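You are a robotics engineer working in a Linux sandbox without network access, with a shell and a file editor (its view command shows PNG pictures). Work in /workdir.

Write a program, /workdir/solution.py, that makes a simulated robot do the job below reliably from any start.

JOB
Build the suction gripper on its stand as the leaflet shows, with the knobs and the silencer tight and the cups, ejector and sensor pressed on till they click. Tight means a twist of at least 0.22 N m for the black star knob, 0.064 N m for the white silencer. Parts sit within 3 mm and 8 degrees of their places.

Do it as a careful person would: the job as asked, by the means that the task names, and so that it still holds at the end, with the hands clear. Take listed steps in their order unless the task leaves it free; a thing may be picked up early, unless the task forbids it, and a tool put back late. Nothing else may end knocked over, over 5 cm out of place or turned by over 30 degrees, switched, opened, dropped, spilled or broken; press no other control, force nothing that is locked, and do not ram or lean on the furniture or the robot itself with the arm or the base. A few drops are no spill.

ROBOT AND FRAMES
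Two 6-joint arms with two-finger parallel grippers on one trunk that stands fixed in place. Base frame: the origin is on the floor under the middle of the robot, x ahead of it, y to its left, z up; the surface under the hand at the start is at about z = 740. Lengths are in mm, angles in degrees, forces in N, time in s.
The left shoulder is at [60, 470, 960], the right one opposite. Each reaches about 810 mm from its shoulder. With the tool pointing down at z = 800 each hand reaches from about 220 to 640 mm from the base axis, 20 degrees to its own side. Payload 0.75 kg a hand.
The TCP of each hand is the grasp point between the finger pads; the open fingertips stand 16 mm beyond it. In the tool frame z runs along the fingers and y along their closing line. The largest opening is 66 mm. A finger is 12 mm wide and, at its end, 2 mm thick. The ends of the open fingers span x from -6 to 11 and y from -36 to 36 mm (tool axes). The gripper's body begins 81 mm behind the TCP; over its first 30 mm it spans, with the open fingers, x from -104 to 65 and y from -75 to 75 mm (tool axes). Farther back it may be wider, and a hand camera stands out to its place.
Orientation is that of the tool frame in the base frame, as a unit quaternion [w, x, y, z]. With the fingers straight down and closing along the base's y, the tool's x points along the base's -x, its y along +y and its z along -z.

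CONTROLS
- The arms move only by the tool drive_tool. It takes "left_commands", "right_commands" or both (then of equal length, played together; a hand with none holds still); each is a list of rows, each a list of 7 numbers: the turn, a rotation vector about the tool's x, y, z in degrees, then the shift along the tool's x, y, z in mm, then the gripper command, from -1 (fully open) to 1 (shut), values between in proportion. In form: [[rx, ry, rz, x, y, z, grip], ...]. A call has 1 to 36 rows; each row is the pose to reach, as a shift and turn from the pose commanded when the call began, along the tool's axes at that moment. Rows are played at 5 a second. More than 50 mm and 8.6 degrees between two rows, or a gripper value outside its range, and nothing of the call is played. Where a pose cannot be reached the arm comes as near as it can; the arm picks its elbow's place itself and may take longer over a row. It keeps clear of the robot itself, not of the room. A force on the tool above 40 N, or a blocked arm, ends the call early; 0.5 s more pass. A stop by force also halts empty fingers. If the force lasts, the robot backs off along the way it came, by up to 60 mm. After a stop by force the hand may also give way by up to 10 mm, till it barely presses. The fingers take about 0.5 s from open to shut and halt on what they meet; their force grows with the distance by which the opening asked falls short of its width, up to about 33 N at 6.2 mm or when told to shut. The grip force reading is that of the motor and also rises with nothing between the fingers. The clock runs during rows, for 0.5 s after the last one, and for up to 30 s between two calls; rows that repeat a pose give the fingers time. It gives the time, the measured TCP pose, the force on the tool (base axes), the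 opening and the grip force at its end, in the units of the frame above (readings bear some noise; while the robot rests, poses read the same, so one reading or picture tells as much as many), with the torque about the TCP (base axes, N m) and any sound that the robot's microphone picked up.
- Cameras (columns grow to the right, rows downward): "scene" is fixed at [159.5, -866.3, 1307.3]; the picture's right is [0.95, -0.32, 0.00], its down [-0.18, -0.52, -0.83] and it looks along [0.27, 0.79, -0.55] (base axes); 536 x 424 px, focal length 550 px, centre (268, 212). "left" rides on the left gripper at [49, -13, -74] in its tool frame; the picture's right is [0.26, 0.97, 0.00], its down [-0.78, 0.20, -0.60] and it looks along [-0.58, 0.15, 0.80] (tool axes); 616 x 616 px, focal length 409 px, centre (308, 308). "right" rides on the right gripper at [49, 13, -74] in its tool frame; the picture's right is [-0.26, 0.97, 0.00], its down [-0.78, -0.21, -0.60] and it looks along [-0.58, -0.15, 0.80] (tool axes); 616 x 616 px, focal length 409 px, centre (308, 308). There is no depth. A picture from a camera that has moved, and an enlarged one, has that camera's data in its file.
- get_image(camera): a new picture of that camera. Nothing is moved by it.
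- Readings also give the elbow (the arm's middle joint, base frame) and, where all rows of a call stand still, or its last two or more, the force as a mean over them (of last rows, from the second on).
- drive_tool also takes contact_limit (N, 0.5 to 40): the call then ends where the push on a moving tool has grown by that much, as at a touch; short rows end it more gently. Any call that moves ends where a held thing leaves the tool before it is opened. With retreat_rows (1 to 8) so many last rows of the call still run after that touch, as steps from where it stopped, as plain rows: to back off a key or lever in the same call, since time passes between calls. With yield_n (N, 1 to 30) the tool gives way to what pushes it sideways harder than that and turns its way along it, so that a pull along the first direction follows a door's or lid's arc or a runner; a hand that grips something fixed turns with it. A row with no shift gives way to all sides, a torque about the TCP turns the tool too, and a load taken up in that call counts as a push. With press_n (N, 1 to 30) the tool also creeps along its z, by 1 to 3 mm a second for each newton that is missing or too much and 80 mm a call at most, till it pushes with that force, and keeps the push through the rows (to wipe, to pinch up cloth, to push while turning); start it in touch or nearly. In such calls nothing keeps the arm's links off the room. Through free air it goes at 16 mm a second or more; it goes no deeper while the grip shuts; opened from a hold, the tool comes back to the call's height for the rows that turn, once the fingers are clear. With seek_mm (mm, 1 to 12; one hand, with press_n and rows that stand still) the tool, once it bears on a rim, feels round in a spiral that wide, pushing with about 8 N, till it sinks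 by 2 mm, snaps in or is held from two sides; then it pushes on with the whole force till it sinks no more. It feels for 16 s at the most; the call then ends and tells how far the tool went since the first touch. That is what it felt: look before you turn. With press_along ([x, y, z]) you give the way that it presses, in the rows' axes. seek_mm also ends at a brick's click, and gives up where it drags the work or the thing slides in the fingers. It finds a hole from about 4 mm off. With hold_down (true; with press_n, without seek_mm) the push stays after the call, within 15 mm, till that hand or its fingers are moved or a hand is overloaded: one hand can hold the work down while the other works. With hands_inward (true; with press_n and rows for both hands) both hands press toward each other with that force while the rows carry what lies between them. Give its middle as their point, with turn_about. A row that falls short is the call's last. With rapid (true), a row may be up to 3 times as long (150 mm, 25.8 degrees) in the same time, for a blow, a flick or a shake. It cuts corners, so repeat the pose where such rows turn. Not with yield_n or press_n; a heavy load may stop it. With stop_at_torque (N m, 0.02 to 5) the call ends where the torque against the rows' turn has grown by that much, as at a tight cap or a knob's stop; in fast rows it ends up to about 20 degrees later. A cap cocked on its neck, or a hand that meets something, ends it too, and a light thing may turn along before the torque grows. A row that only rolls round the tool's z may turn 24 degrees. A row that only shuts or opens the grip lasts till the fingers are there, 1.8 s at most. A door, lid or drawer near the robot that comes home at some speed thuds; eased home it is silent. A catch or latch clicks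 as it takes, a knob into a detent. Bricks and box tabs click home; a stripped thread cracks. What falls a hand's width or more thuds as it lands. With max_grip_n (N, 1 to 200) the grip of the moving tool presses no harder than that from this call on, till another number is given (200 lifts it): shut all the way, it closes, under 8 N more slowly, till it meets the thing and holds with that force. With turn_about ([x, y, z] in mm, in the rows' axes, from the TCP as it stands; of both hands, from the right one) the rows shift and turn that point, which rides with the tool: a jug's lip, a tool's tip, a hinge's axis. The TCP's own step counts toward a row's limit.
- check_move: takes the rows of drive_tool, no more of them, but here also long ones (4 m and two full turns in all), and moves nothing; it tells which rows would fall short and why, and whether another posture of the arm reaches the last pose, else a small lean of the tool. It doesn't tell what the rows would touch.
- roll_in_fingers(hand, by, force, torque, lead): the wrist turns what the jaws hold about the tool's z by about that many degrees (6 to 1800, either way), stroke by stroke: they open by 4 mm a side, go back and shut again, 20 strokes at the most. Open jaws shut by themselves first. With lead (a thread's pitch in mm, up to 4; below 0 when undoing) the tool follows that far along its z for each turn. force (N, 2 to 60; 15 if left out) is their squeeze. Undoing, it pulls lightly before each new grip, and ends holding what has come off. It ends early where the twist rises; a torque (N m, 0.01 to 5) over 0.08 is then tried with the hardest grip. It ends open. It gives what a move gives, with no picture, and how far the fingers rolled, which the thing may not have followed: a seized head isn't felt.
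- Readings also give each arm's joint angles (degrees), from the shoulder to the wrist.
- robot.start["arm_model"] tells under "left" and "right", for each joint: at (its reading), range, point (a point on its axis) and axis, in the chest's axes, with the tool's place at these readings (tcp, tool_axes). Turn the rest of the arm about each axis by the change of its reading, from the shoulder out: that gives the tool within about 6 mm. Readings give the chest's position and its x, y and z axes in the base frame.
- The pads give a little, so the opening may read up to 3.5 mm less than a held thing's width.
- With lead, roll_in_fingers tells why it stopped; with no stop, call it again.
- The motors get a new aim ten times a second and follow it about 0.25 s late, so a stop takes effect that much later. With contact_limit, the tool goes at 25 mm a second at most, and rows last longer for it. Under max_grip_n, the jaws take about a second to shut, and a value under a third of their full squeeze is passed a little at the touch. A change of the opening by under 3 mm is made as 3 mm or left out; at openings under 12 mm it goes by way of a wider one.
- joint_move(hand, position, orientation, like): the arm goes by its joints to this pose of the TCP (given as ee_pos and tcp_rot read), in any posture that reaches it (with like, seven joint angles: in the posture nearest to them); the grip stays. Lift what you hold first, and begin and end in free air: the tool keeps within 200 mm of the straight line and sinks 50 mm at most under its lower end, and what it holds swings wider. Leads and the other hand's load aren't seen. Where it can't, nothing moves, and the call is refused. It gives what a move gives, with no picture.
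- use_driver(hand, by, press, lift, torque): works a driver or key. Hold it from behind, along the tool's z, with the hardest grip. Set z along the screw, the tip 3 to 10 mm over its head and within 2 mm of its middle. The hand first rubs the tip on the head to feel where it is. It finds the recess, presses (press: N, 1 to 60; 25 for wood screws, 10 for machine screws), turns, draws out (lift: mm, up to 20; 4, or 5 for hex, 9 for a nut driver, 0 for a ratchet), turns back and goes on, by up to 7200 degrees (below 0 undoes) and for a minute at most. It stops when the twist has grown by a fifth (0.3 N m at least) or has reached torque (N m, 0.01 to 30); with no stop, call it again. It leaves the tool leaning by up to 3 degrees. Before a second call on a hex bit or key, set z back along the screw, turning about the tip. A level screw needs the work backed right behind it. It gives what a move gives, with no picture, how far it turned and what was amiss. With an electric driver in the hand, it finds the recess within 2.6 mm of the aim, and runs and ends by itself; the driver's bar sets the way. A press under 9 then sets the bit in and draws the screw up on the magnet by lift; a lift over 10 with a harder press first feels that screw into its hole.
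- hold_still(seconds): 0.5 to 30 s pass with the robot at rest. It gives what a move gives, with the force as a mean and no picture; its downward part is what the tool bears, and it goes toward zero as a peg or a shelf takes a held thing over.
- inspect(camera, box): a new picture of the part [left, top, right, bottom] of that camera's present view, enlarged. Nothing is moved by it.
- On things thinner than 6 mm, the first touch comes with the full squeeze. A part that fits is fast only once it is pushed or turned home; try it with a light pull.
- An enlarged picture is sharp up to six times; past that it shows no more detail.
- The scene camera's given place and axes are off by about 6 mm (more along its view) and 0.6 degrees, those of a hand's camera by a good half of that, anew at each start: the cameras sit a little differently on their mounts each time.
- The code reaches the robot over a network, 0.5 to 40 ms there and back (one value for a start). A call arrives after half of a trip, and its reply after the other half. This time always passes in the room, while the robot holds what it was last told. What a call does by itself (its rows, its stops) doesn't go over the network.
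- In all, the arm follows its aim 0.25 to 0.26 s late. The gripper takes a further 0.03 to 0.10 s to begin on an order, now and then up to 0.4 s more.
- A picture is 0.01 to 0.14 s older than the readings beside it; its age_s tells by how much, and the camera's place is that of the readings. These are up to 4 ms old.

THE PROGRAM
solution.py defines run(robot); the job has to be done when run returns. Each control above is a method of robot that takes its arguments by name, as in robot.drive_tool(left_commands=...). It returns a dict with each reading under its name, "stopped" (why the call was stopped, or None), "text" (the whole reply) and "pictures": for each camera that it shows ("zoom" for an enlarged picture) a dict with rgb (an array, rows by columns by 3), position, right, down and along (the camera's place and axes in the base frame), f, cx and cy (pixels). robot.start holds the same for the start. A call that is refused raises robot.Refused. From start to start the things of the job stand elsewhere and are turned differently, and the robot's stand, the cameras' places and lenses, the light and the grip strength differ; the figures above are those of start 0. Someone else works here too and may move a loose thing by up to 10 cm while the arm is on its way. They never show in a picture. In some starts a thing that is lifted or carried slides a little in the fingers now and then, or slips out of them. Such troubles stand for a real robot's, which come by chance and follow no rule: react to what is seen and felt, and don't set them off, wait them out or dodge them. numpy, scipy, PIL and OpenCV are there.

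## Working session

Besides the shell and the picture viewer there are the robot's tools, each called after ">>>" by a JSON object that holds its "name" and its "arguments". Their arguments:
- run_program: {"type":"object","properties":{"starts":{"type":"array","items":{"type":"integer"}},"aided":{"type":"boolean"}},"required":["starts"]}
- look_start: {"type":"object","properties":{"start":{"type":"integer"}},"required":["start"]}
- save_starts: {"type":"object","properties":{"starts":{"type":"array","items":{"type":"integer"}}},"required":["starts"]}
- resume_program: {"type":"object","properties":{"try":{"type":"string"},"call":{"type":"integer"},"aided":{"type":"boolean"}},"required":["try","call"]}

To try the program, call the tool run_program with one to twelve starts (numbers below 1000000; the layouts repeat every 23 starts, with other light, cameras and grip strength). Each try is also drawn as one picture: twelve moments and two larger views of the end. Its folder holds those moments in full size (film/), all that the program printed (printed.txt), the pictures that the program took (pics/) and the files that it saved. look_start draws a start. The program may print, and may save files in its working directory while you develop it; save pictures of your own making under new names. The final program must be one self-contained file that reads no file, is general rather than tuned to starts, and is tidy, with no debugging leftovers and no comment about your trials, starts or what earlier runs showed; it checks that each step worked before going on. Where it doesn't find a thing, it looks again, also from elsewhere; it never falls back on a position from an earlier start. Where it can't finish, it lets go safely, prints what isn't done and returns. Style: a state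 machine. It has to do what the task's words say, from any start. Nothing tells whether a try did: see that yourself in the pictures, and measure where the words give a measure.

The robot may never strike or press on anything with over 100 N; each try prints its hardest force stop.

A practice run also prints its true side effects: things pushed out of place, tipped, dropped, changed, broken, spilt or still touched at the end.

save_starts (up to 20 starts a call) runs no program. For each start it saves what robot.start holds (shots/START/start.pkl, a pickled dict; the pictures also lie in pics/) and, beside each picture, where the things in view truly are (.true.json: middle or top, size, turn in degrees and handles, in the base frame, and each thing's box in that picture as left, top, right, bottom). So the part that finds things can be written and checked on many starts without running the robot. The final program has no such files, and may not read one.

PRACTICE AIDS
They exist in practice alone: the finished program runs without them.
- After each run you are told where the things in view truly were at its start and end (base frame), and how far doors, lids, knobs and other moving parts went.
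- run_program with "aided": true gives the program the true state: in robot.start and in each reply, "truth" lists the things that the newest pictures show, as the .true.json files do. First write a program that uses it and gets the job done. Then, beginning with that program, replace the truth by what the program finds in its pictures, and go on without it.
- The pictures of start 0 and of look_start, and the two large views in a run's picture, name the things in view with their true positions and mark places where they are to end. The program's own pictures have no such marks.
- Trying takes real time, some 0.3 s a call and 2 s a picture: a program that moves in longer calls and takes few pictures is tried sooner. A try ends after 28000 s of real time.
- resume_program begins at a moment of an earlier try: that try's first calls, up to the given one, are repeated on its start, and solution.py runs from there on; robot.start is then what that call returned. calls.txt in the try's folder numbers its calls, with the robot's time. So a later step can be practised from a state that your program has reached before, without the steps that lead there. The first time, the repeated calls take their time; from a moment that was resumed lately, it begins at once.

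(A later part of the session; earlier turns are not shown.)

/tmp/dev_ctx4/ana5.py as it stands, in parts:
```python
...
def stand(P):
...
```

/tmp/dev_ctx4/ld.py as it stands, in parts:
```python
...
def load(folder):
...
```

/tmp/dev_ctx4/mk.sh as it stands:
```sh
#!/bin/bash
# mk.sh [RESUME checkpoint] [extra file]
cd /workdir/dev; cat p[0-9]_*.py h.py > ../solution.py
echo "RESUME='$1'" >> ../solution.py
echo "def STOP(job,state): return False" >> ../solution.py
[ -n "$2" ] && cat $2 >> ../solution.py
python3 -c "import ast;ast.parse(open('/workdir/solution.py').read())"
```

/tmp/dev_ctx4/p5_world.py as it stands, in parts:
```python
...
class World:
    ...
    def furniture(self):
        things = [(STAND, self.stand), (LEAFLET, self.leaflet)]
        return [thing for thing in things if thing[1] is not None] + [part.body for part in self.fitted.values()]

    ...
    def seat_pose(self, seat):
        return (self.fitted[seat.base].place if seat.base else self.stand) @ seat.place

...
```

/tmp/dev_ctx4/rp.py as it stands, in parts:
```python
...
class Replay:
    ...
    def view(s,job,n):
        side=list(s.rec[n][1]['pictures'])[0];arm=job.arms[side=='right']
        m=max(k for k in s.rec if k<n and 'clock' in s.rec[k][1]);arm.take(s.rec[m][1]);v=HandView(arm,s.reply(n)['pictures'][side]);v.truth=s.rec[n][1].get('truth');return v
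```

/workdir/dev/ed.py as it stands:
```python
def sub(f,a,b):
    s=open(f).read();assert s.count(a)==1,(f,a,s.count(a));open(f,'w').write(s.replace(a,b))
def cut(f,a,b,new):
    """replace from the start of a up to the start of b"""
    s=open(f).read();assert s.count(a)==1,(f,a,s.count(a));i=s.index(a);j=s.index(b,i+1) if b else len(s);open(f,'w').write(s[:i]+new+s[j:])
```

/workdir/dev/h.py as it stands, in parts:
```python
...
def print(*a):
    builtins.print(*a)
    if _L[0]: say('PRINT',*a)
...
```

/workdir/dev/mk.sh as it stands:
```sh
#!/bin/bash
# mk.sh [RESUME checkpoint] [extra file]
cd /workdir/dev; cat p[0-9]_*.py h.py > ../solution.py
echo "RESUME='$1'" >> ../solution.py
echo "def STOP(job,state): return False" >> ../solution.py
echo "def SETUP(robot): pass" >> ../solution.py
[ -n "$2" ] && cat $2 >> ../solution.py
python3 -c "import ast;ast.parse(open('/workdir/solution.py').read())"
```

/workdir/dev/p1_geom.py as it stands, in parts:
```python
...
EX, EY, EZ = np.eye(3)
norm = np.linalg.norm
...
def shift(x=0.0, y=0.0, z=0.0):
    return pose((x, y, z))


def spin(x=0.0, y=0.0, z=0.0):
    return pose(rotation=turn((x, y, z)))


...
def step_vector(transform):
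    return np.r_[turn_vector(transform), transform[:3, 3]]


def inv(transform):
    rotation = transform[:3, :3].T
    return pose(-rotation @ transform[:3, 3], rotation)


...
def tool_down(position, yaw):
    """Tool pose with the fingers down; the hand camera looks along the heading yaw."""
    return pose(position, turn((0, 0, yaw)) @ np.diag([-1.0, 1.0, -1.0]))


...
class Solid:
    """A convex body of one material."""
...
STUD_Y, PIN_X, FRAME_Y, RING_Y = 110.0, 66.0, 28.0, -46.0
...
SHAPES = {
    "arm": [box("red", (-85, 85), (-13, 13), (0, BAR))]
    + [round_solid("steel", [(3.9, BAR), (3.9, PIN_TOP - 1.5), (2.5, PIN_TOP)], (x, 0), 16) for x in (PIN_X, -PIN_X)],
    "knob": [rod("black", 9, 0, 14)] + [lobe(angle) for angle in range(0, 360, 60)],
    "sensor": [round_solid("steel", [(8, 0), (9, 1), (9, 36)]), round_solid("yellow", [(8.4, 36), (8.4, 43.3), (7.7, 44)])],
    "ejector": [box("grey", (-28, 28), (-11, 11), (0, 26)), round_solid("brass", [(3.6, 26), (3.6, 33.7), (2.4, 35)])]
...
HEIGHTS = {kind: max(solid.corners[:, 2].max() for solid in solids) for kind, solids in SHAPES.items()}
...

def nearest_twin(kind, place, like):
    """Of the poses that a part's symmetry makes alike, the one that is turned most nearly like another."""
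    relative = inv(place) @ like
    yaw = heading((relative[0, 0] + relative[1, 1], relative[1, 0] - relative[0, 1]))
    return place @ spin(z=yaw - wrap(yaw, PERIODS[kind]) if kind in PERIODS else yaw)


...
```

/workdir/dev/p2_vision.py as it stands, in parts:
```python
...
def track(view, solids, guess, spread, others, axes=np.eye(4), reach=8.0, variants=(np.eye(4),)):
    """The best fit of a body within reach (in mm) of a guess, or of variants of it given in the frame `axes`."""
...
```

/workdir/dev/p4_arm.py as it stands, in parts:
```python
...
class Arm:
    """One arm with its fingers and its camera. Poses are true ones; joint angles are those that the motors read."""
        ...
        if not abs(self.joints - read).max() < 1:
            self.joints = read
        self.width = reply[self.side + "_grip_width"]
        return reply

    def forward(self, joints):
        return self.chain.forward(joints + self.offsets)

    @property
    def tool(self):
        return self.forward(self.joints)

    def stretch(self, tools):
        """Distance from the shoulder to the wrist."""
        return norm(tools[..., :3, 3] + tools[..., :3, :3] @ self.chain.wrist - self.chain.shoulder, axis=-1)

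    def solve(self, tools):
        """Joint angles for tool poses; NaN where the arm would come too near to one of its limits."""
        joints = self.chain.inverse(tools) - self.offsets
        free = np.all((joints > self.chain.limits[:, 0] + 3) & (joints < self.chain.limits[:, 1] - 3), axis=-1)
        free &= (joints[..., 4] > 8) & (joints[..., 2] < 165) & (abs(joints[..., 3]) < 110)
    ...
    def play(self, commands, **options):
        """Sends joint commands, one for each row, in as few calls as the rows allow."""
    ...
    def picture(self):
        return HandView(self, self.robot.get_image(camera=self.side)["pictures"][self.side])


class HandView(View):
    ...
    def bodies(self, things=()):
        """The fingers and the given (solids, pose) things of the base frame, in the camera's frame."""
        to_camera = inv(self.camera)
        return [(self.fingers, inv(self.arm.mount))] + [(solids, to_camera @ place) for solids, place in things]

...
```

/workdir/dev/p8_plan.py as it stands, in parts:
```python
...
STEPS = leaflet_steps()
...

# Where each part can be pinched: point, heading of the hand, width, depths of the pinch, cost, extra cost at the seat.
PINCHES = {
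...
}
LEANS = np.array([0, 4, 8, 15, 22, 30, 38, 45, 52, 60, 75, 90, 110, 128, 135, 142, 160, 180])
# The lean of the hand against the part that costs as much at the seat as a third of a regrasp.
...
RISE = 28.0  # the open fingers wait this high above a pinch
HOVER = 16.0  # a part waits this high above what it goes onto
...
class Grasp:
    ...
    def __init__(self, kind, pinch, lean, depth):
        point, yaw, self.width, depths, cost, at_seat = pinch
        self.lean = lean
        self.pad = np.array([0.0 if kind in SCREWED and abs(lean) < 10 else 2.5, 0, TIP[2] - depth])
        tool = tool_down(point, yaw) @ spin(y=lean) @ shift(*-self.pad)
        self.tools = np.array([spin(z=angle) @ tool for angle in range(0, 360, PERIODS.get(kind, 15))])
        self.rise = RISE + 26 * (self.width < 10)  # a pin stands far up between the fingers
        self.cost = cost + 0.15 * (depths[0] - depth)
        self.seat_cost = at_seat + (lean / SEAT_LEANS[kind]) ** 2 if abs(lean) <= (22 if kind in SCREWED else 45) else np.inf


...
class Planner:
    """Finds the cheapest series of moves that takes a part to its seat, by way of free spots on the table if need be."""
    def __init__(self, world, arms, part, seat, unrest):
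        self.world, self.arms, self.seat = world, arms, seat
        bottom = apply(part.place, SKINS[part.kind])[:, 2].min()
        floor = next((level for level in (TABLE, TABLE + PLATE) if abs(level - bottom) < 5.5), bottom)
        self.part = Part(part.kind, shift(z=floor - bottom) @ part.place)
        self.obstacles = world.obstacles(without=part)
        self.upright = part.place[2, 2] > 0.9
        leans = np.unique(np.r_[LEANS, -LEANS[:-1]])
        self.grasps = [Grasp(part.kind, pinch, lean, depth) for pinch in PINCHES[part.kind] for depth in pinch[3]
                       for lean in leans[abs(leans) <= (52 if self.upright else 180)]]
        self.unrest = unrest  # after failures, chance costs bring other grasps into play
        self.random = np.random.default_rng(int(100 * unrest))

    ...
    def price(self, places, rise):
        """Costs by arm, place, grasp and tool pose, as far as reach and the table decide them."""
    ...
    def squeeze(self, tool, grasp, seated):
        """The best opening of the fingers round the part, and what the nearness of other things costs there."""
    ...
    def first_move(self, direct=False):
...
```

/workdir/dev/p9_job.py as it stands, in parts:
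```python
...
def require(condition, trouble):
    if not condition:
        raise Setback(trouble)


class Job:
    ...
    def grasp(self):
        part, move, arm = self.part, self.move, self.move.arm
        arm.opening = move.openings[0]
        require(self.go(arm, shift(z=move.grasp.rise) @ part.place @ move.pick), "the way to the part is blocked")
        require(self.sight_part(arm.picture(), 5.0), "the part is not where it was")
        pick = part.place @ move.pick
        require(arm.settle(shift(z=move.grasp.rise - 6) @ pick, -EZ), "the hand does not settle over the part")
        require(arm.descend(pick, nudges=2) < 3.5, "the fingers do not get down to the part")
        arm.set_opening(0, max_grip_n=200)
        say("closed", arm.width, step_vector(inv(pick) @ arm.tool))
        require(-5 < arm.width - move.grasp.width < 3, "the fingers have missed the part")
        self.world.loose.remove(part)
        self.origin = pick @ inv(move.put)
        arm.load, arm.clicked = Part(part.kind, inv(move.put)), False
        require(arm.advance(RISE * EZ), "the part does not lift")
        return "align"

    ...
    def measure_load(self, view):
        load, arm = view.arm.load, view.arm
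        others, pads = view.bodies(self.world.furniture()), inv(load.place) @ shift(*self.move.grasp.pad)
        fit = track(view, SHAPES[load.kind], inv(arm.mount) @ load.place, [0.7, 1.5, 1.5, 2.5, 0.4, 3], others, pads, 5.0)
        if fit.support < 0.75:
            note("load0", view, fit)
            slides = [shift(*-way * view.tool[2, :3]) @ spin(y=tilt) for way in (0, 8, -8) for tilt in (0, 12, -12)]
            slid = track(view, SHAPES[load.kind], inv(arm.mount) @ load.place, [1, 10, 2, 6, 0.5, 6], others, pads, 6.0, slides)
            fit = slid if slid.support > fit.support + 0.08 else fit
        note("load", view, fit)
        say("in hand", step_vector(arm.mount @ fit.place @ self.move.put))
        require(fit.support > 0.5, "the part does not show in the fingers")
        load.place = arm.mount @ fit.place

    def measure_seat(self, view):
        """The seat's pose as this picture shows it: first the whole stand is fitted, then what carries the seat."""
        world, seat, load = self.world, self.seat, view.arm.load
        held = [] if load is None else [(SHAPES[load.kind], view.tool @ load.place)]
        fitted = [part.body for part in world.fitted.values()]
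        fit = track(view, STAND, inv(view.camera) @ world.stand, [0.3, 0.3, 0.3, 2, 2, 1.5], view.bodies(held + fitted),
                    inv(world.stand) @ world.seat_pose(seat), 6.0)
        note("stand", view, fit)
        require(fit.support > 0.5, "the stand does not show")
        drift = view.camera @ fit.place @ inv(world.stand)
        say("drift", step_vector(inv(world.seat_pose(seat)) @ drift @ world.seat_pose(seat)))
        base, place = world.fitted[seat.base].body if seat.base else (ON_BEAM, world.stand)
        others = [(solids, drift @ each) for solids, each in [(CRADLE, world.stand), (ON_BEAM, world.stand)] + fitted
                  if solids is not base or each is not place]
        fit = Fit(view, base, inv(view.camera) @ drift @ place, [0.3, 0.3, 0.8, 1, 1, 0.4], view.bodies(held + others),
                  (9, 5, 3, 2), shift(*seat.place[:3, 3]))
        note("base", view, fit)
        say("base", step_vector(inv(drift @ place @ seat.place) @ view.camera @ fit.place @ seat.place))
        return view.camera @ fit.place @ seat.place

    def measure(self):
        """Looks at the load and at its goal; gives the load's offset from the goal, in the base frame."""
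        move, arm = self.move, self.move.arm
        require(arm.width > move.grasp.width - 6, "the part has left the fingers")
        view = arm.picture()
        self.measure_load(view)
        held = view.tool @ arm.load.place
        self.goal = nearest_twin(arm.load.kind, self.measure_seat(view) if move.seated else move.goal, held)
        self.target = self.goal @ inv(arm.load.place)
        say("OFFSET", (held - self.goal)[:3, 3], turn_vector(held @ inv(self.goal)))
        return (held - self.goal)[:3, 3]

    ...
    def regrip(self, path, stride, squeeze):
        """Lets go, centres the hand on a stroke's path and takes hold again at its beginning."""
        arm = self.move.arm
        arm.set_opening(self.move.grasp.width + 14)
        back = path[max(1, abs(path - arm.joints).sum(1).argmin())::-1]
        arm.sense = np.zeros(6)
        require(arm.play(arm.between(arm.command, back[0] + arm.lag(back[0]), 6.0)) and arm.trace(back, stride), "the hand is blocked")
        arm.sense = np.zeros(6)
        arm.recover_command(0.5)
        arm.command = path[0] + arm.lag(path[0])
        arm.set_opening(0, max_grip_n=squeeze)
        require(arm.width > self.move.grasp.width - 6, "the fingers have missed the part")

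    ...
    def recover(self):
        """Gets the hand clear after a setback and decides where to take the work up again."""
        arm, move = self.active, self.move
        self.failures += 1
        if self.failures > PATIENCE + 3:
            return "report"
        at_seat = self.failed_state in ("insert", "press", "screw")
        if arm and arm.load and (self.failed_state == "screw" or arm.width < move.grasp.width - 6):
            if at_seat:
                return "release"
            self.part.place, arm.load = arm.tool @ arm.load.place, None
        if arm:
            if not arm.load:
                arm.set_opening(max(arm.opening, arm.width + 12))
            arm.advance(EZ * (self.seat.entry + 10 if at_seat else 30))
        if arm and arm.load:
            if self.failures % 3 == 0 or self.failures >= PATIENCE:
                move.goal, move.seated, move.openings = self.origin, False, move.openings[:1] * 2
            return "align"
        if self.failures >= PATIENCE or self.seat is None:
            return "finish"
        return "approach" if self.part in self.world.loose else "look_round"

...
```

```bash
cd /workdir/dev && cat > x5.py <<'E'
PATIENCE=3
def SETUP(robot): del STEPS[1:4]
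_so=Arm.set_opening;_once=[0]
def so(self,opening,**o):
    if o.get('max_grip_n')==200 and not _once[0]:
        _once[0]=1
        for g in (2,5,10,20):
            _so(self,0,max_grip_n=g);self.play([self.command]*4);self.picture()
    _so(self,opening,**o)
    if _once[0]==1: self.picture();_once[0]=2
Arm.set_opening=so
E
python3 - <<'E'
from ed import *
sub('p9_job.py','require(-5 < arm.width - move.grasp.width < 3, "the fingers have missed the part")','require(move.grasp.least < arm.width < move.grasp.width + 3, "the fingers have missed the part")')
s=open('p9_job.py').read().replace('arm.width > move.grasp.width - 6','arm.width > move.grasp.least').replace('arm.width > self.move.grasp.width - 6','arm.width > self.move.grasp.least').replace('arm.width < move.grasp.width - 6','arm.width < move.grasp.least')
open('p9_job.py','w').write(s)
sub('p8_plan.py','        self.lean = lean\n','        self.lean, self.least = lean, 12.0 if kind == "cup" else self.width - 5.5  # a smaller opening shows empty fingers\n')
E
./mk.sh /workdir/runs/029_start3/ck_273_approach.pkl x5.py
```

```text
(no output)
```

>>> {"name": "resume_program", "arguments": {"try": "029_start3", "call": 273, "aided": true}}

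```text
start 3: the program ran to its end; ended at 765 s after 76 calls; force stops 0; side effects: sg cup1 is still touched; picture: runs/030_start3/film.png
truly, at the start (base frame, mm): green spring middle [593.0, 228.0, 751.0], turned 89.0 degrees; red cross arm middle [592.0, 346.0, 769.0], turned 147.0 degrees; red cross arm middle [411.0, -525.0, 769.0], turned -152.0 degrees; green spring middle [258.0, 39.0, 751.0], turned 134.0 degrees; green spring middle [525.0, 46.0, 751.0], turned -28.0 degrees; brass collar middle [423.0, 355.0, 746.0], turned -88.0 degrees; brass collar middle [368.0, 349.0, 746.0], turned -175.0 degrees; brass collar middle [477.0, -311.0, 746.0], turned 81.0 degrees; green spring middle [263.0, -196.0, 751.0], turned 165.0 degrees; brass collar middle [250.0, -117.0, 746.0], turned 63.0 degrees; blue suction cup middle [581.0, -35.0, 754.0], turned -156.0 degrees; blue suction cup middle [484.0, 388.0, 754.0], turned -160.0 degrees; black star knob middle [577.0, 99.0, 753.0], turned -119.0 degrees; blue suction cup middle [515.0, -156.0, 754.0], turned 140.0 degrees; blue suction cup middle [318.0, -309.0, 754.0], turned -168.0 degrees; grey vacuum ejector middle [386.0, 230.0, 751.0], turned -83.0 degrees
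truly, at the end (base frame, mm): red cross arm middle [401.0, 89.0, 819.0], turned 90.0 degrees; red cross arm middle [401.0, -131.0, 819.0], turned -89.0 degrees; brass collar middle [335.0, 89.0, 830.0], turned -115.0 degrees; brass collar middle [335.0, -131.0, 830.0], turned 66.0 degrees; blue suction cup middle [581.0, -35.0, 754.0], turned -156.0 degrees; blue suction cup middle [483.0, 387.0, 772.0], turned -162.0 degrees; blue suction cup middle [515.0, -156.0, 754.0], turned 140.0 degrees; grey vacuum ejector middle [386.0, 230.0, 751.0], turned -83.0 degrees; black star knob middle [414.0, -285.0, 753.0], turned 109.0 degrees; white silencer middle [286.0, -259.0, 749.0], turned 13.0 degrees; part sensor middle [536.0, -434.0, 749.0], turned 161.0 degrees; gripper beam middle [400.0, -21.0, 784.0], turned -90.0 degrees
left far cup, align: the part does not show in the fingers
left far cup, align: the part does not show in the fingers
left far cup, align: the part does not show in the fingers
left far cup, align: the part does not show in the fingers
left far cup, align: the part does not show in the fingers
left far cup, align: the part does not show in the fingers
left far cup, align: the part does not show in the fingers
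Not done: left far cup, left near cup, right near cup.
done 349 11 cpu 10 MB 199
```

```bash
cd /workdir && cut -c1-200 runs/030_start3/log.txt | sed -n '8,75p' | grep -v 'sd \[' ; grep -n 'load' runs/030_start3/log.txt | cut -c1-60 | head -20; grep 'pic' runs/030_start3/log.txt | head -14 | tr '\n' ' '
```

```text
      move right lean 0 w 30 [44, 38] pad [2.5 0.  6.5] cost 0.08 seated True at [ 315.5 -311.2  754.4]
  277 633s drive r right_c=12 p[318.7, -303.4, 797.7] F[2.21, -0.02, 3.23] M[-0.07, 0.04, 0.12] w44.0 g0.1  
  278 pic r
      moved [ 0.  -0.  -1.  -0.  -0.1  0. ]
  279 636s drive r right_c=9 p[319.5, -302.5, 790.2] F[1.77, 1.07, 3.09] M[-0.07, 0.11, -0.07] w44.0 g0.1  
  280 638s drive r right_c=9 p[320.5, -306.0, 789.1] F[1.64, -0.19, 3.15] M[-0.05, 0.11, 0.07] w44.0 g0.1  
  281 640s drive r right_c=9 p[319.4, -306.3, 790.7] F[1.75, -0.14, 3.27] M[-0.11, 0.07, 0.17] w44.0 g0.0  
  282 642s drive r right_c=9 p[319.5, -304.9, 789.8] F[1.69, 0.19, 3.46] M[-0.12, 0.09, 0.12] w44.0 g0.0  
  283 644s drive r right_c=7 p[319.5, -304.9, 768.2] F[1.18, 1.97, 3.4] M[-0.07, 0.08, -0.07] w44.0 g0.0  
  284 646s drive r right_c=2 max_gri=2 p[318.9, -306.8, 767.4] F[-0.14, 0.29, 2.82] M[-0.03, -0.1, -0.07] w25.9 g2.0  
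  285 648s drive r right_c=4 p[318.8, -306.8, 767.4] F[-0.35, -0.21, 2.97] M[-0.01, -0.07, -0.02] w25.8 g2.2  
  286 pic r
  287 649s drive r right_c=2 max_gri=5 p[319.1, -306.9, 767.3] F[0.09, -0.01, 3.31] M[0.0, -0.1, -0.06] w23.7 g4.8  
  288 650s drive r right_c=4 p[319.0, -306.9, 767.3] F[-0.71, -0.22, 3.28] M[-0.02, -0.09, -0.06] w23.7 g4.7  
  289 pic r
  290 652s drive r right_c=2 max_gri=10 p[319.1, -306.8, 767.2] F[1.29, 0.86, 5.14] M[-0.03, 0.16, -0.15] w22.1 g7.3  
  291 653s drive r right_c=4 p[319.1, -306.8, 767.2] F[1.62, 1.4, 5.66] M[-0.08, 0.17, -0.08] w22.1 g7.4  
  292 pic r
  293 654s drive r right_c=2 max_gri=20 p[319.0, -306.8, 767.3] F[-0.04, -0.3, 6.09] M[-0.04, -0.12, -0.03] w19.0 g17.7  
  294 655s drive r right_c=4 p[319.0, -306.8, 767.4] F[-0.73, -0.22, 5.36] M[-0.04, -0.07, -0.02] w19.0 g18.0  
  295 pic r
  296 656s drive r right_c=2 max_gri=200 p[319.0, -306.8, 767.4] F[-0.5, -0.27, 4.69] M[-0.01, -0.08, -0.05] w17.6 g31.3  
  297 pic r
      closed 17.60 [-0.3  0.2 -0.2  1.7 -0.8  0.6]
  298 658s drive r right_c=7 p[321.5, -305.1, 796.3] F[-0.96, -0.6, -5.64] M[0.08, -0.11, 0.01] w17.4 g31.0  
align right far cup @298
  299 664s drive r right_c=27 p[466.1, -127.3, 885.2] F[-1.75, -2.06, 1.99] M[0.02, -0.11, 0.02] w26.1 g33.6  
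  300 pic r
      in hand [-0.  -0.3 -0.  -1.7 -0.1 -0.6]
      drift [ 0.1  0.   0.1  0.5 -0.5 -0.6]
      base [-0.  -0.   0.9  0.5  0.2  0.1]
      OFFSET [-0.6 -1.  23.2] [-0.5  0.7 -0. ]
  301 667s drive r right_c=9 p[470.3, -125.9, 885.0] F[2.0, 0.67, 3.5] M[-0.09, 0.05, 0.15] w26.4 g33.3  
  302 669s drive r right_c=9 p[464.3, -127.3, 878.6] F[-1.55, -2.02, 2.05] M[0.03, -0.1, 0.06] w26.4 g33.0  
  303 671s drive r right_c=10 p[468.1, -125.7, 881.8] F[2.06, 0.66, 3.06] M[-0.13, 0.03, 0.1] w26.4 g33.3  
  304 674s drive r right_c=10 p[467.3, -126.3, 880.1] F[1.87, 0.97, 3.45] M[-0.1, 0.04, 0.09] w26.4 g32.4  
  305 pic r
      in hand [-0.  -0.4  0.  -1.6 -0.  -0.8]
      drift [ 0.1 -0.   0.   0.5 -0.2 -0.7]
      base [-0.  -0.   1.   0.6  0.3  0.1]
      OFFSET [ 0.7 -0.2 18.4] [ 0.1  0.1 -0. ]
insert right far cup @305
  306 676s drive r right_c=7 p[466.6, -127.0, 867.3] F[1.46, 0.93, 3.39] M[-0.13, 0.02, 0.02] w26.4 g33.2  
  307 pic r
      in hand [-0.1 -0.3  0.  -1.6 -0.  -0.8]
      drift [ 0.  -0.   0.   0.5 -0.2 -0.9]
      base [-0.   0.   1.1  0.   0.3  0.1]
      OFFSET [ 0.4 -0.8  5.7] [ 0.2  0.2 -0. ]
  308 678s drive r right_c=4 p[467.0, -126.6, 864.4] F[1.34, 1.06, 6.54] M[-0.16, 0.12, 0.03] w26.4 g33.4  
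  309 679s drive r right_c=3 p[467.1, -126.4, 864.3] F[-0.49, -0.62, 9.42] M[-0.18, 0.11, 0.0] w26.4 g32.9  
      insert miss [ 1.  -0.3  2.7]
press right far cup @309
  310 681s drive r right_c=10 p[467.3, -126.1, 864.2] F[2.36, 1.3, 13.7] M[-0.12, 0.21, 0.0] w26.4 g33.6  
  311 682s drive r right_c=4 p[467.2, -125.9, 864.2] F[3.1, 2.7, 12.7] M[-0.27, 0.15, -0.02] w26.4 g33.2  
  312 685s drive r right_c=10 p[467.2, -126.1, 864.0] F[3.94, 3.19, 16.23] M[-0.2, 0.24, 0.06] w26.4 g33.2  
  313 686s drive r right_c=4 p[467.1, -126.3, 864.2] F[-5.2, -4.8, 9.6] M[0.05, -0.05, -0.02] w26.4 g32.9  
  314 689s drive r right_c=10 p[467.0, -126.2, 863.0] F[2.9, 1.85, 19.35] M[-0.18, 0.17, 0.03] w26.4 g33.0  heard: snap
  315 690s drive r right_c=4 p[466.7, -126.2, 863.1] F[-4.3, -3.8, 9.4] M[0.01, -0.04, 0.05] w26.4 g33.3  
37:      load sup 0.96 n 69 err 0.22 sd [0.55, 0.64, 1.35, 0
49:      load sup 0.94 n 68 err 0.27 sd [0.54, 0.6, 1.35, 0.
59:      load sup 0.97 n 69 err 0.27 sd [0.58, 0.63, 1.36, 0
85:      load sup 0.99 n 84 err 0.27 sd [0.67, 0.6, 1.66, 0.
110:      load0 sup 0.30 n 16 err 0.60 sd [0.69, 1.39, 1.48,
111:      load sup 0.38 n 20 err 0.72 sd [0.88, 1.62, 1.96, 
119:      load0 sup 0.27 n 14 err 0.63 sd [0.67, 1.2, 1.48, 
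120:      load sup 0.27 n 14 err 0.63 sd [0.67, 1.2, 1.48, 0
128:      load0 sup 0.29 n 16 err 0.54 sd [0.69, 1.38, 1.48,
129:      load sup 0.29 n 16 err 0.54 sd [0.69, 1.38, 1.48, 
137:      load0 sup 0.28 n 15 err 0.57 sd [0.64, 1.1, 1.47, 
138:      load sup 0.38 n 21 err 0.52 sd [0.74, 1.23, 1.95, 
146:      load0 sup 0.30 n 16 err 0.58 sd [0.64, 1.1, 1.47, 
147:      load sup 0.39 n 22 err 0.58 sd [0.73, 1.23, 1.95, 
155:      load0 sup 0.33 n 18 err 0.73 sd [0.67, 1.31, 1.48,
156:      load sup 0.33 n 18 err 0.73 sd [0.67, 1.31, 1.48, 
164:      load0 sup 0.30 n 16 err 0.63 sd [0.64, 1.11, 1.47,
165:      load sup 0.39 n 22 err 0.47 sd [0.73, 1.33, 1.95, 
  276 pic r   278 pic r   286 pic r   289 pic r   292 pic r   295 pic r   297 pic r   300 pic r   305 pic r   307 pic r   318 pic r   321 pic l   323 pic l   331 pic l 
```

```bash
cd /workdir && python3 dev/vn.py 030_start3 s=320 286:200,200,460,460 297:200,200,460,460 300:200,200,460,460 318:180,140,460,420 323:160,160,420,420 331:160,200,420,460 && cut -c1-200 runs/030_start3/log.txt | sed -n '76,112p' | grep -v 'sd \['
```

```text
release right far cup @315
  316 691s drive r right_c=2 p[465.5, -127.5, 855.4] F[-1.01, -0.91, 3.71] M[-0.08, 0.09, -0.01] w38.4 g0.0  
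  317 693s drive r right_c=7 p[465.3, -127.6, 884.3] F[0.25, 0.05, -5.19] M[0.05, -0.14, 0.03] w38.4 g0.0  
verify right far cup @317
  318 pic r
      drift [ 0.1  0.   0.1  0.6 -0.2 -0.5]
      base [-0.   0.   0.9 -0.1  0.3  0. ]
      VERIFY [ 0.3 -0.2  0.1  0.1 -0.4  1.9]
choose right far cup @318
approach left far cup @318
  319 700s drive r right_c=27 p[290.6, -468.7, 1077.6] F[5.64, -0.09, 3.73] M[0.03, 0.02, 0.04] w38.4 g0.0  
  320 706s drive l left_co=28 p[481.0, 383.8, 871.5] F[-8.6, 2.07, 0.45] M[-0.01, 0.12, 0.13] w65.9 g0.0  
  321 pic l
      moved [-0.  -0.   0.4 -0.  -0.   0.1]
grasp left far cup @321
      move left lean -4 w 30 [44, 38] pad [2.5 0.  6.5] cost 0.27 seated True at [491.2 383.  754.7]
  322 710s drive l left_co=12 p[485.7, 393.1, 798.0] F[1.99, -0.31, 3.06] M[-0.04, 0.12, -0.07] w43.8 g0.1  
  323 pic l
      moved [-0.1 -0.1  1.3 -0.2  0.4 -0.2]
  324 712s drive l left_co=9 p[485.0, 389.6, 792.5] F[2.52, 0.56, 2.79] M[0.08, 0.14, -0.16] w43.8 g0.0  
  325 715s drive l left_co=9 p[486.0, 391.3, 791.0] F[1.84, 0.13, 2.89] M[0.04, 0.14, -0.13] w43.8 g0.0  
  326 717s drive l left_co=7 p[486.4, 391.2, 771.4] F[0.93, -0.46, 3.05] M[0.07, 0.12, 0.02] w43.8 g0.3  
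  327 718s drive l left_co=3 p[485.5, 391.5, 768.9] F[-1.42, -0.02, 3.1] M[0.05, 0.13, 0.02] w43.8 g0.0  
  328 719s drive l left_co=2 max_gri=200 p[486.4, 392.0, 768.8] F[1.0, 0.25, 2.09] M[-0.03, 0.12, -0.05] w17.3 g32.7  
      closed 17.30 [-0.2  0.2 -0.1 -0.9  0.9  1.3]
  329 721s drive l left_co=7 p[485.7, 391.8, 796.8] F[-0.36, 0.7, -4.87] M[-0.01, 0.01, -0.08] w17.3 g33.1  
align left far cup @329
  330 727s drive l left_co=27 p[467.4, 96.5, 891.6] F[2.83, -1.65, 3.21] M[0.03, 0.11, -0.06] w17.3 g33.1  
  331 pic l
      in hand [ 0.1  2.1 -0.1 -1.9 -0.1  1.1]
```

View /workdir/m.png

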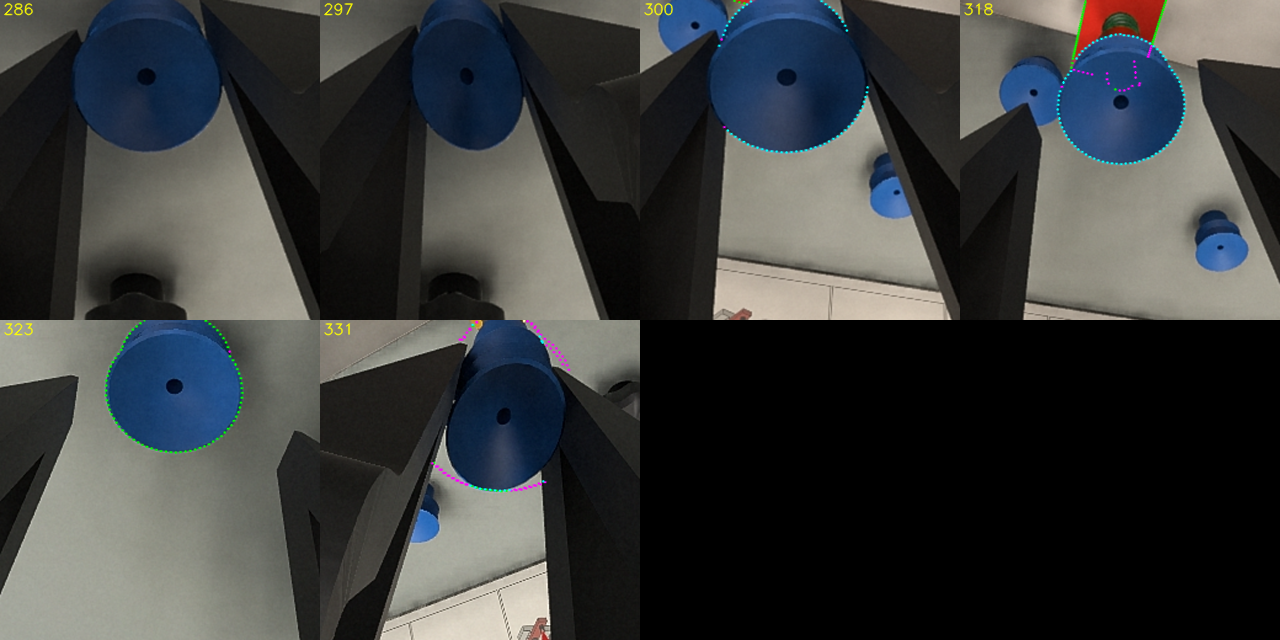

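```bash
cd /workdir/dev && cat t19.py rp.py ld.py; python3 - <<'E'
import json,glob
for f in sorted(glob.glob('/workdir/shots/14/pics/*.true.json')):
    d=json.load(open(f));print(f,len(d),str(d)[:420])
E
```

```text
from ld import *
import time,collections
for f in sorted(glob.glob('runs/01[56]_start*'))[int(sys.argv[1])::int(sys.argv[2])]:
    job,V=load(f);w=job.world;w.loose,w.table=pickle.load(open(f+'/parts.pkl','rb'));print(f,w.stand[:2,3]);out=[];T=time.time()
    for seats in STEPS:
        for seat in seats:
            cands=sorted([p for p in w.loose if p.kind==seat.kind],key=lambda p:norm(p.middle-w.seat_pose(seat)[:3,3]));p=cands[0];txt=seat.kind+':'
            for leg in range(5):
                t=time.time();m=Planner(w,job.arms,p,seat,0).first_move()
                if m is None: txt+=' NONE';break
                txt+=f' [{m.arm.side[0]} l{m.grasp.lean} w{m.grasp.width}/{m.opening:.0f} d{15.5-m.grasp.pad[2]:.0f} c{m.cost:.1f}'+(f' t{time.time()-t:.0f}' if time.time()-t>2 else '')+']'
                p.place=m.goal
                if m.seated: break
            w.loose.remove(p);p.place=w.seat_pose(seat);w.fitted[seat.name]=p
            if leg or not m or m.cost>1.5 or abs(m.grasp.lean)>8: out.append(txt)
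    print('   '+'\n   '.join(out),round(time.time()-T))
"""offline replay of a recorded run"""
from dv import *
exec(compile(open(os.path.dirname(os.path.abspath(__file__))+'/h.py').read(),'h.py','exec'))
np.set_printoptions(precision=2,suppress=True,linewidth=170)
def folder(run): return run if '/' in run else sorted(glob.glob(f'/workdir/runs/{run}*'))[0]
class Replay:
    class Refused(Exception): pass
    def __init__(s,run):
        s.dir=folder(run);s.start=pickle.load(open(s.dir+'/start.pkl','rb'));s.rec={n:(k,r) for n,k,r in pickle.load(open(s.dir+'/rec.pkl','rb'))[0]};s.n=0
        fs=sorted(f for f in glob.glob(s.dir+'/pics/*.png') if not f.split('/')[-1].startswith('000'))
        have=[(n,c) for n,(_,r) in s.rec.items() for c in r.get('pictures',{})];s.files=dict(zip(have,fs[len(fs)-len(have):]))
    def reply(s,n):
        r=dict(s.rec[n][1]);r['pictures']={c:dict(p,rgb=np.array(Image.open(s.files[n,c]).convert('RGB'))) for c,p in r.get('pictures',{}).items()};return r
    def __getattr__(s,k):
        def call(**kw):
            s.n+=1;assert s.rec[s.n][0]==k,(s.n,k,s.rec[s.n][0]);return s.reply(s.n)
        return call
    def job(s,n,state='*'):
        """the job at the last checkpoint at or before call n"""
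        fs=glob.glob(s.dir+f'/ck_*_{state}.pkl');f=max((f for f in fs if int(f.split('ck_')[1].split('_')[0])<=n),key=lambda f:(int(f.split('ck_')[1].split('_')[0]),os.path.getmtime(f)))
        job,s.state=_load(f,s);s.n=_N[0];return job
    def view(s,job,n):
        side=list(s.rec[n][1]['pictures'])[0];arm=job.arms[side=='right']
        m=max(k for k in s.rec if k<n and 'clock' in s.rec[k][1]);arm.take(s.rec[m][1]);v=HandView(arm,s.reply(n)['pictures'][side]);v.truth=s.rec[n][1].get('truth');return v
from dv import *
from mock import Mock
KIND={'green spring':'spring','red cross arm':'arm','brass collar':'collar','blue suction cup':'cup','black star knob':'knob','grey vacuum ejector':'ejector','white silencer':'silencer','part sensor':'sensor'}
def load(folder):
    D=pickle.load(open(folder+'/log.pkl','rb'))
    class R: start=D['start']
    job=Job(R);w=job.world;w.stand,w.leaflet=D['stand'],D['leaflet'];views=[]
    for a in job.arms: a.offsets,a.mount,a.gains=D['arms'][a.side]
    for e in D['log']:
        a=job.arms[e['side']=='right'];a.joints,a.width=e['joints'],e['width'];v=HandView(a,e['pic']);v.truth=e['truth'];views.append(v)
    return job,views
/workdir/shots/14/pics/000_left.true.json 2 {'time_s': 0.0, 'things': [{'name': 'green spring', 'centre': [239.0, -9.0, 751.0], 'size': [13.0, 13.0, 22.0], 'yaw': -171.0, 'tilt': 0, 'foot_top_z': [740.0, 762.0]}, {'name': 'red cross arm', 'centre': [431.0, 237.0, 769.0], 'size': [26.0, 170.0, 58.0], 'yaw': -94.0, 'tilt': 0, 'foot_top_z': [740.0, 798.0], 'box': [297, 90, 396, 298]}, {'name': 'red cross arm', 'centre': [716.0, -372.0, 769.0], 'size': [26.0, 170.
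/workdir/shots/14/pics/000_right.true.json 2 {'time_s': 0.0, 'things': [{'name': 'green spring', 'centre': [239.0, -9.0, 751.0], 'size': [13.0, 13.0, 22.0], 'yaw': -171.0, 'tilt': 0, 'foot_top_z': [740.0, 762.0]}, {'name': 'red cross arm', 'centre': [431.0, 237.0, 769.0], 'size': [26.0, 170.0, 58.0], 'yaw': -94.0, 'tilt': 0, 'foot_top_z': [740.0, 798.0]}, {'name': 'red cross arm', 'centre': [716.0, -372.0, 769.0], 'size': [26.0, 170.0, 58.0], 'yaw': 159.0, 'til
/workdir/shots/14/pics/000_scene.true.json 2 {'time_s': 0.0, 'things': [{'name': 'green spring', 'centre': [239.0, -9.0, 751.0], 'size': [13.0, 13.0, 22.0], 'yaw': -171.0, 'tilt': 0, 'foot_top_z': [740.0, 762.0], 'box': [120, 262, 128, 274]}, {'name': 'red cross arm', 'centre': [431.0, 237.0, 769.0], 'size': [26.0, 170.0, 58.0], 'yaw': -94.0, 'tilt': 0, 'foot_top_z': [740.0, 798.0], 'box': [152, 189, 219, 219]}, {'name': 'red cross arm', 'centre': [716.0, -372.
```

```bash
cd /workdir/dev && python3 - <<'E'
from ed import *
# --- squashed cup
sub('p1_geom.py','''def nearest_twin(''','''def squashed(kind, width, direction):
    """The solids of a part between fingers that close along a direction in the part; a cup gives under them."""
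    if kind != "cup" or width > 25.5:
        return SHAPES[kind]
    warp = np.eye(3) - (25.5 - width) / 31 * np.outer(direction, direction)
    return [Solid(solid.material, solid.corners @ warp) for solid in SHAPES[kind]]


def nearest_twin(''')
E
cat > t33.py <<'E'
from rp import *
R=Replay('030_start3')
for n,ck in ((289,276),(292,276),(295,276),(297,276),(300,298),(331,329)):
    job=R.job(ck);v=R.view(job,n);arm=v.arm
    place=arm.load.place if arm.load else inv(job.move.pick)
    out=[]
    for s in np.arange(0.6,1.02,0.04):
        d=place[1,:3];sol=[Solid(x.material,x.corners@(np.eye(3)-(1-s)*np.outer(d,d))) for x in SHAPES['cup']]
        f=track(v,sol,inv(arm.mount)@place,[0.7,1.5,1.5,2.5,0.4,3],v.bodies(job.world.furniture()),inv(place)@shift(*job.move.grasp.pad),5.0)
        out.append((round(f.support-0.2*f.error,2),round(s,2),f.count,step_vector(arm.mount@f.place@inv(place)).round(1).tolist()))
    print(n,v.width,sorted(out)[::-1][:2])
E
python3 t33.py; python3 - <<'E'
import json,glob,collections
for s in range(20):
    T={}
    for f in glob.glob(f'/workdir/shots/{s}/pics/*.true.json'):
        for t in json.load(open(f))['things']: T[tuple(t['centre'])]=t
    c=collections.Counter(t['name'].split()[-1] for t in T.values());print(s,len(T),{k:c[k] for k in('beam','sensor','silencer','ejector','knob')},end='; ')
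E
```

```text
289 23.7 [(0.89, np.float64(0.88), 71, [-0.1, -0.4, 0.1, -2.0, -0.2, 0.1]), (0.84, np.float64(0.84), 74, [-0.1, -1.0, 0.2, -1.2, 0.0, -1.2])]
292 22.1 [(0.85, np.float64(0.8), 73, [-0.1, -0.8, 0.1, -1.3, -0.1, -0.8]), (0.84, np.float64(0.84), 65, [0.0, -0.2, -0.1, -2.1, -0.2, 0.3])]
295 19.0 [(0.87, np.float64(0.72), 65, [0.3, -0.6, -0.7, -1.6, 0.1, -0.3]), (0.67, np.float64(0.76), 49, [0.2, -0.1, -0.2, -2.1, -0.3, 0.4])]
297 17.6 [(0.89, np.float64(0.68), 64, [0.2, -0.5, -0.2, -1.7, -0.0, -0.2]), (0.73, np.float64(0.72), 50, [0.1, -0.1, -0.1, -2.3, -0.3, 0.8])]
300 26.1 [(0.91, np.float64(1.0), 69, [-0.0, -0.3, -0.0, -1.7, -0.1, -0.6]), (0.83, np.float64(0.96), 69, [0.1, -0.2, -0.1, -1.1, 0.1, -1.6])]
331 17.3 [(0.66, np.float64(0.68), 57, [0.3, -0.3, -1.2, -0.2, 0.3, -0.7]), (0.55, np.float64(0.72), 38, [0.3, 0.3, -0.5, -0.1, -0.2, -0.9])]
0 16 {'beam': 0, 'sensor': 0, 'silencer': 0, 'ejector': 1, 'knob': 1}; 1 16 {'beam': 0, 'sensor': 0, 'silencer': 0, 'ejector': 1, 'knob': 1}; 2 16 {'beam': 0, 'sensor': 0, 'silencer': 0, 'ejector': 1, 'knob': 2}; 3 16 {'beam': 0, 'sensor': 0, 'silencer': 0, 'ejector': 1, 'knob': 1}; 4 16 {'beam': 0, 'sensor': 0, 'silencer': 0, 'ejector': 1, 'knob': 1}; 5 16 {'beam': 0, 'sensor': 0, 'silencer': 0, 'ejector': 1, 'knob': 1}; 6 16 {'beam': 0, 'sensor': 0, 'silencer': 0, 'ejector': 1, 'knob': 1}; 7 16 {'beam': 0, 'sensor': 0, 'silencer': 0, 'ejector': 1, 'knob': 1}; 8 16 {'beam': 0, 'sensor': 0, 'silencer': 1, 'ejector': 1, 'knob': 2}; 9 16 {'beam': 0, 'sensor': 0, 'silencer': 1, 'ejector': 1, 'knob': 2}; 10 16 {'beam': 0, 'sensor': 0, 'silencer': 0, 'ejector': 1, 'knob': 1}; 11 16 {'beam': 0, 'sensor': 0, 'silencer': 0, 'ejector': 1, 'knob': 1}; 12 16 {'beam': 0, 'sensor': 0, 'silencer': 1, 'ejector': 1, 'knob': 2}; 13 16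 {'beam': 0, 'sensor': 0, 'silencer': 0, 'ejector': 1, 'knob': 2}; 14 16 {'beam': 0, 'sensor': 0, 'silencer': 0, 'ejector': 1, 'knob': 1}; 15 16 {'beam': 0, 'sensor': 0, 'silencer': 0, 'ejector': 1, 'knob': 1}; 16 16 {'beam': 0, 'sensor': 0, 'silencer': 0, 'ejector': 1, 'knob': 1}; 17 16 {'beam': 0, 'sensor': 0, 'silencer': 0, 'ejector': 1, 'knob': 1}; 18 16 {'beam': 0, 'sensor': 0, 'silencer': 1, 'ejector': 1, 'knob': 2}; 19 16 {'beam': 0, 'sensor': 0, 'silencer': 0, 'ejector': 1, 'knob': 1}; 
```

```bash
cd /workdir/dev && python3 - <<'E'
from ed import *
sub('p1_geom.py','''    if kind != "cup" or width > 25.5:
        return SHAPES[kind]
    warp = np.eye(3) - (25.5 - width) / 31 * np.outer(direction, direction)''','''    if kind != "cup" or width > 25:
        return SHAPES[kind]
    warp = np.eye(3) - (28 - width) / 32 * np.outer(direction, direction)''')
sub('p4_arm.py','''    def stretch(self, tools):''','''    @property
    def load_solids(self):
        return squashed(self.load.kind, self.width, self.load.place[1, :3])

    def stretch(self, tools):''')
s=open('p9_job.py').read()
s=s.replace('track(view, SHAPES[load.kind],','track(view, arm.load_solids,').replace('[(SHAPES[load.kind], view.tool @ load.place)]','[(view.arm.load_solids, view.tool @ load.place)]')
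open('p9_job.py','w').write(s)
cut('p8_plan.py','# Where each part can be pinched','LEANS = np','''def across(point, yaw=0):
    return tool_down(point, yaw)


def end_to_end(kind):
    return shift(z=HEIGHTS[kind] / 2) @ spin(x=90) @ tool_down((0, 0, 0), 0), HEIGHTS[kind], (4,), 1.0, np.inf


# How each part can be pinched: the hand's frame at the pinch, width, depths, cost and extra cost at the seat.
PINCHES = {
    "arm": [(tool_down((x, 0, 8), 0), 26, (4,), abs(x) / 25, 0) for x in (0, 25, -25)]
    + [(tool_down((PIN_X, 0, 24), yaw), 8, (9,), 2, np.inf) for yaw in (90, -90)],
    "knob": [(tool_down(20 * EZ, 0), 34, (9, 5), 0, 0)],
    "sensor": [(tool_down(31 * EZ, 0), 18, (9, 4), 0, 0), end_to_end("sensor")],
    "ejector": [(tool_down(18 * EZ, 0), 22, (9,), 0, 0), (tool_down(16 * EZ, 90), 56, (8, 5), 0.5, 1), end_to_end("ejector")],
    "silencer": [(tool_down(23 * EZ, 0), 18, (9, 4), 0, 0), end_to_end("silencer")],
    "spring": [(tool_down(15 * EZ, 0), 13, (8, 4, 1.5), 0, 0)],
    "collar": [(tool_down(7 * EZ, 0), 16, (4.5, 2.5), 0, 0)],
    "cup": [(tool_down(21.5 * EZ, 0), 30, (9, 4), 0, 0)],
}
'''.replace('''def across(point, yaw=0):
    return tool_down(point, yaw)


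''',''))
sub('p8_plan.py','point, yaw, self.width, depths, cost, at_seat = pinch','frame, self.width, depths, cost, at_seat = pinch')
sub('p8_plan.py','tool = tool_down(point, yaw) @ spin(y=lean)','tool = frame @ spin(y=lean)')
sub('p8_plan.py','''for depth in pinch[3]
                       for lean in leans[abs(leans) <= (52 if self.upright else 180)]]''','''for depth in pinch[2]
                       for lean in leans[abs(leans) <= (52 if self.upright else 180)]]''')
E
sed -n '/PINCHES = /,/^REGRASP/p' p8_plan.py | tail -8; sed -i 's/{m.opening:.0f}/{m.openings[0]:.0f}/' t19.py; (python3 t19.py 0 2 > /tmp/a.txt &  python3 t19.py 1 2 > /tmp/b.txt; wait); grep -h -E 'runs|NONE|\] \[.*\] \[|l-?(22|30|38|45) [^]]*\]$' /tmp/a.txt /tmp/b.txt | cut -c1-150
```

```text
    "spring": [(tool_down(15 * EZ, 0), 13, (8, 4, 1.5), 0, 0)],
    "collar": [(tool_down(7 * EZ, 0), 16, (4.5, 2.5), 0, 0)],
    "cup": [(tool_down(21.5 * EZ, 0), 30, (9, 4), 0, 0)],
}
LEANS = np.array([0, 4, 8, 15, 22, 30, 38, 45, 52, 60, 75, 90, 110, 128, 135, 142, 160, 180])
# The lean of the hand against the part that costs as much at the seat as a third of a regrasp.
SEAT_LEANS = {"arm": 12, "knob": 3, "silencer": 3, "sensor": 15, "ejector": 15, "cup": 15, "spring": 20, "collar": 20}
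REGRASP = 3.0  # cost of putting a part down and taking it anew
runs/015_start1 [448.72  29.33]
   sensor: [r l-90 w18/32 d4 c9.4 t3] [r l-45 w18/32 d4 c5.6 t2] [r l-4 w18/32 d9 c0.6]
   silencer: NONE
   spring: [l l-22 w13/27 d8 c2.0]
   collar: NONE
runs/016_start10 [350.08 131.5 ]
   silencer: [r l-4 w33.6/48 d4 c9.0 t3] [l l52 w18/32 d4 c4.9 t3] [l l0 w18/32 d9 c0.0]
runs/016_start16 [398.9  -21.84]
   sensor: [r l-90 w18/32 d4 c8.9 t3] [r l-45 w18/32 d4 c5.0 t3] [r l0 w18/32 d9 c0.0]
   ejector: [l l-75 w56/66 d8 c8.7] [l l-45 w56/66 d8 c5.0] [l l-4 w22/36 d9 c0.4]
   spring: [r l-22 w13/27 d8 c1.8]
   collar: [l l-30 w16/30 d2 c3.8]
runs/016_start3 [400.01 -22.85]
   spring: [l l22 w13/27 d8 c2.6]
   collar: [l l22 w16/30 d4 c2.3]
runs/016_start7 [349.68  29.55]
   sensor: [r l-135 w44.0/51 d4 c10.5 t4] [r l52 w18/32 d4 c5.0 t3] [r l0 w18/32 d9 c0.1]
   silencer: [r l52 w18/32 d4 c11.4 t4] [l l-52 w18/32 d4 c6.2] [l l0 w18/32 d9 c0.0]
runs/015_start19 [397.51 279.14]
   sensor: [r l90 w18/32 d4 c8.7 t2] [l l52 w18/32 d4 c4.9] [l l0 w18/32 d9 c0.0]
   silencer: [l l0 w33.6/48 d4 c9.1] [l l52 w18/32 d4 c5.0] [l l0 w18/32 d9 c0.0]
runs/016_start14 [396.69 -24.06]
   knob: NONE
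   sensor: [r l-135 w44.0/58 d4 c9.6 t3] [r l52 w18/32 d4 c5.0 t4] [r l0 w18/32 d9 c0.0]
   silencer: [r l-90 w18/32 d4 c9.3 t4] [l l52 w18/32 d4 c5.3 t3] [l l0 w18/32 d9 c0.4]
   collar: [l l22 w16/30 d4 c2.3]
runs/016_start17 [453.54 -17.12]
   sensor: [r l-90 w18/32 d4 c9.0 t3] [r l-45 w18/32 d4 c5.2 t2] [r l-4 w18/32 d9 c0.3]
   silencer: NONE
   spring: NONE
   collar: NONE
runs/016_start5 [353.14 129.66]
   silencer: [r l52 w18/32 d4 c8.5 t2] [l l-22 w18/32 d9 c3.4] [l l0 w18/32 d9 c0.0] 7
```

```bash
cd /workdir/dev && cat > t34.py <<'E'
from ld import *
def why(w,job,p,seat):
    P=Planner(w,job.arms,p,seat,0);holds=np.array([g.tools for g in P.grasps])
    for nm,place,rise,seated in(('pick',P.part.place,RISE,False),('put',w.seat_pose(seat),seat.entry+HOVER,True)):
        c=P.price([place],rise)[:,0]
        if seated: c=c+np.array([g.seat_cost for g in P.grasps])[:,None]
        idx=np.argwhere(np.isfinite(c));ok=[(float(c[tuple(i)]+P.squeeze(place@holds[i[1],i[2]],P.grasps[i[1]],seated)[0]),int(P.grasps[i[1]].lean)) for i in idx]
        print('   ',seat.name,nm,place[:3,3].round(),'d',[int(norm((place[:3,3]-a.chain.shoulder)[:2])) for a in job.arms],'reach',len(idx),'free',sum(np.isfinite(o[0]) for o in ok),sorted(ok)[:2])
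for s in sys.argv[1:]:
    f=glob.glob(f'runs/01[56]_start{s}')[0]
    job,V=load(f);w=job.world;w.loose,w.table=pickle.load(open(f+'/parts.pkl','rb'));print(f,w.stand[:2,3],job.arms[0].chain.wrist,job.arms[0].chain.upper+job.arms[0].chain.fore)
    for seats in STEPS:
        for seat in seats:
            p=min([p for p in w.loose if p.kind==seat.kind],key=lambda p:norm(p.middle-w.seat_pose(seat)[:3,3]))
            m=Planner(w,job.arms,p,seat,0).first_move()
            if m is None: why(w,job,p,seat)
            w.loose.remove(p);p.place=w.seat_pose(seat);w.fitted[seat.name]=p
E
(python3 t34.py 1 14 > /tmp/a.txt &  python3 t34.py 17 > /tmp/b.txt; wait); cat /tmp/a.txt /tmp/b.txt
```

```text
runs/015_start1 [448.72  29.33] [  -0.15    0.03 -199.74] 605.8622773726784
    silencer pick [626. -41. 749.] d [762, 709] reach 0 free 0 []
    silencer put [449.  57. 816.] d [566, 655] reach 326 free 326 [(0.3450831174850464, 0), (0.3467177450656891, 0)]
    left far collar pick [578. 101. 740.] d [636, 771] reach 65 free 0 [(inf, -30), (inf, -30)]
    left far collar put [514. 140. 824.] d [561, 760] reach 474 free 463 [(0.23613800942897797, -4), (0.23716525077819825, -4)]
runs/016_start14 [396.69 -24.06] [  -0.1    -0.08 -199.75] 605.8924951477106
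    right star knob pick [525.  24. 740.] d [644, 678] reach 54 free 0 [(inf, -52), (inf, -52)]
    right star knob put [ 396. -134.  802.] d [691, 475] reach 108 free 108 [(0.002643878571689129, 0), (0.025866245850920677, 0)]
runs/016_start17 [453.54 -17.12] [  -0.06   -0.06 -199.76] 605.8709276077168
    silencer pick [619.  46. 749.] d [701, 760] reach 0 free 0 []
    silencer put [453.  11. 816.] d [604, 621] reach 151 free 151 [(7.579789615339703, -8), (7.586392051643795, -8)]
    left near spring pick [593. -98. 740.] d [778, 650] reach 164 free 0 [(inf, -52), (inf, -52)]
    left near spring put [386.  92. 802.] d [499, 650] reach 1026 free 1017 [(0.0002092049253406003, 0), (0.0026546660810709, 0)]
    left far collar pick [635.  80. 740.] d [694, 795] reach 7 free 0 [(inf, 38), (inf, 38)]
    left far collar put [518.  94. 824.] d [593, 726] reach 284 free 269 [(0.5382177269458771, -8), (0.5424704289436341, -8)]
```

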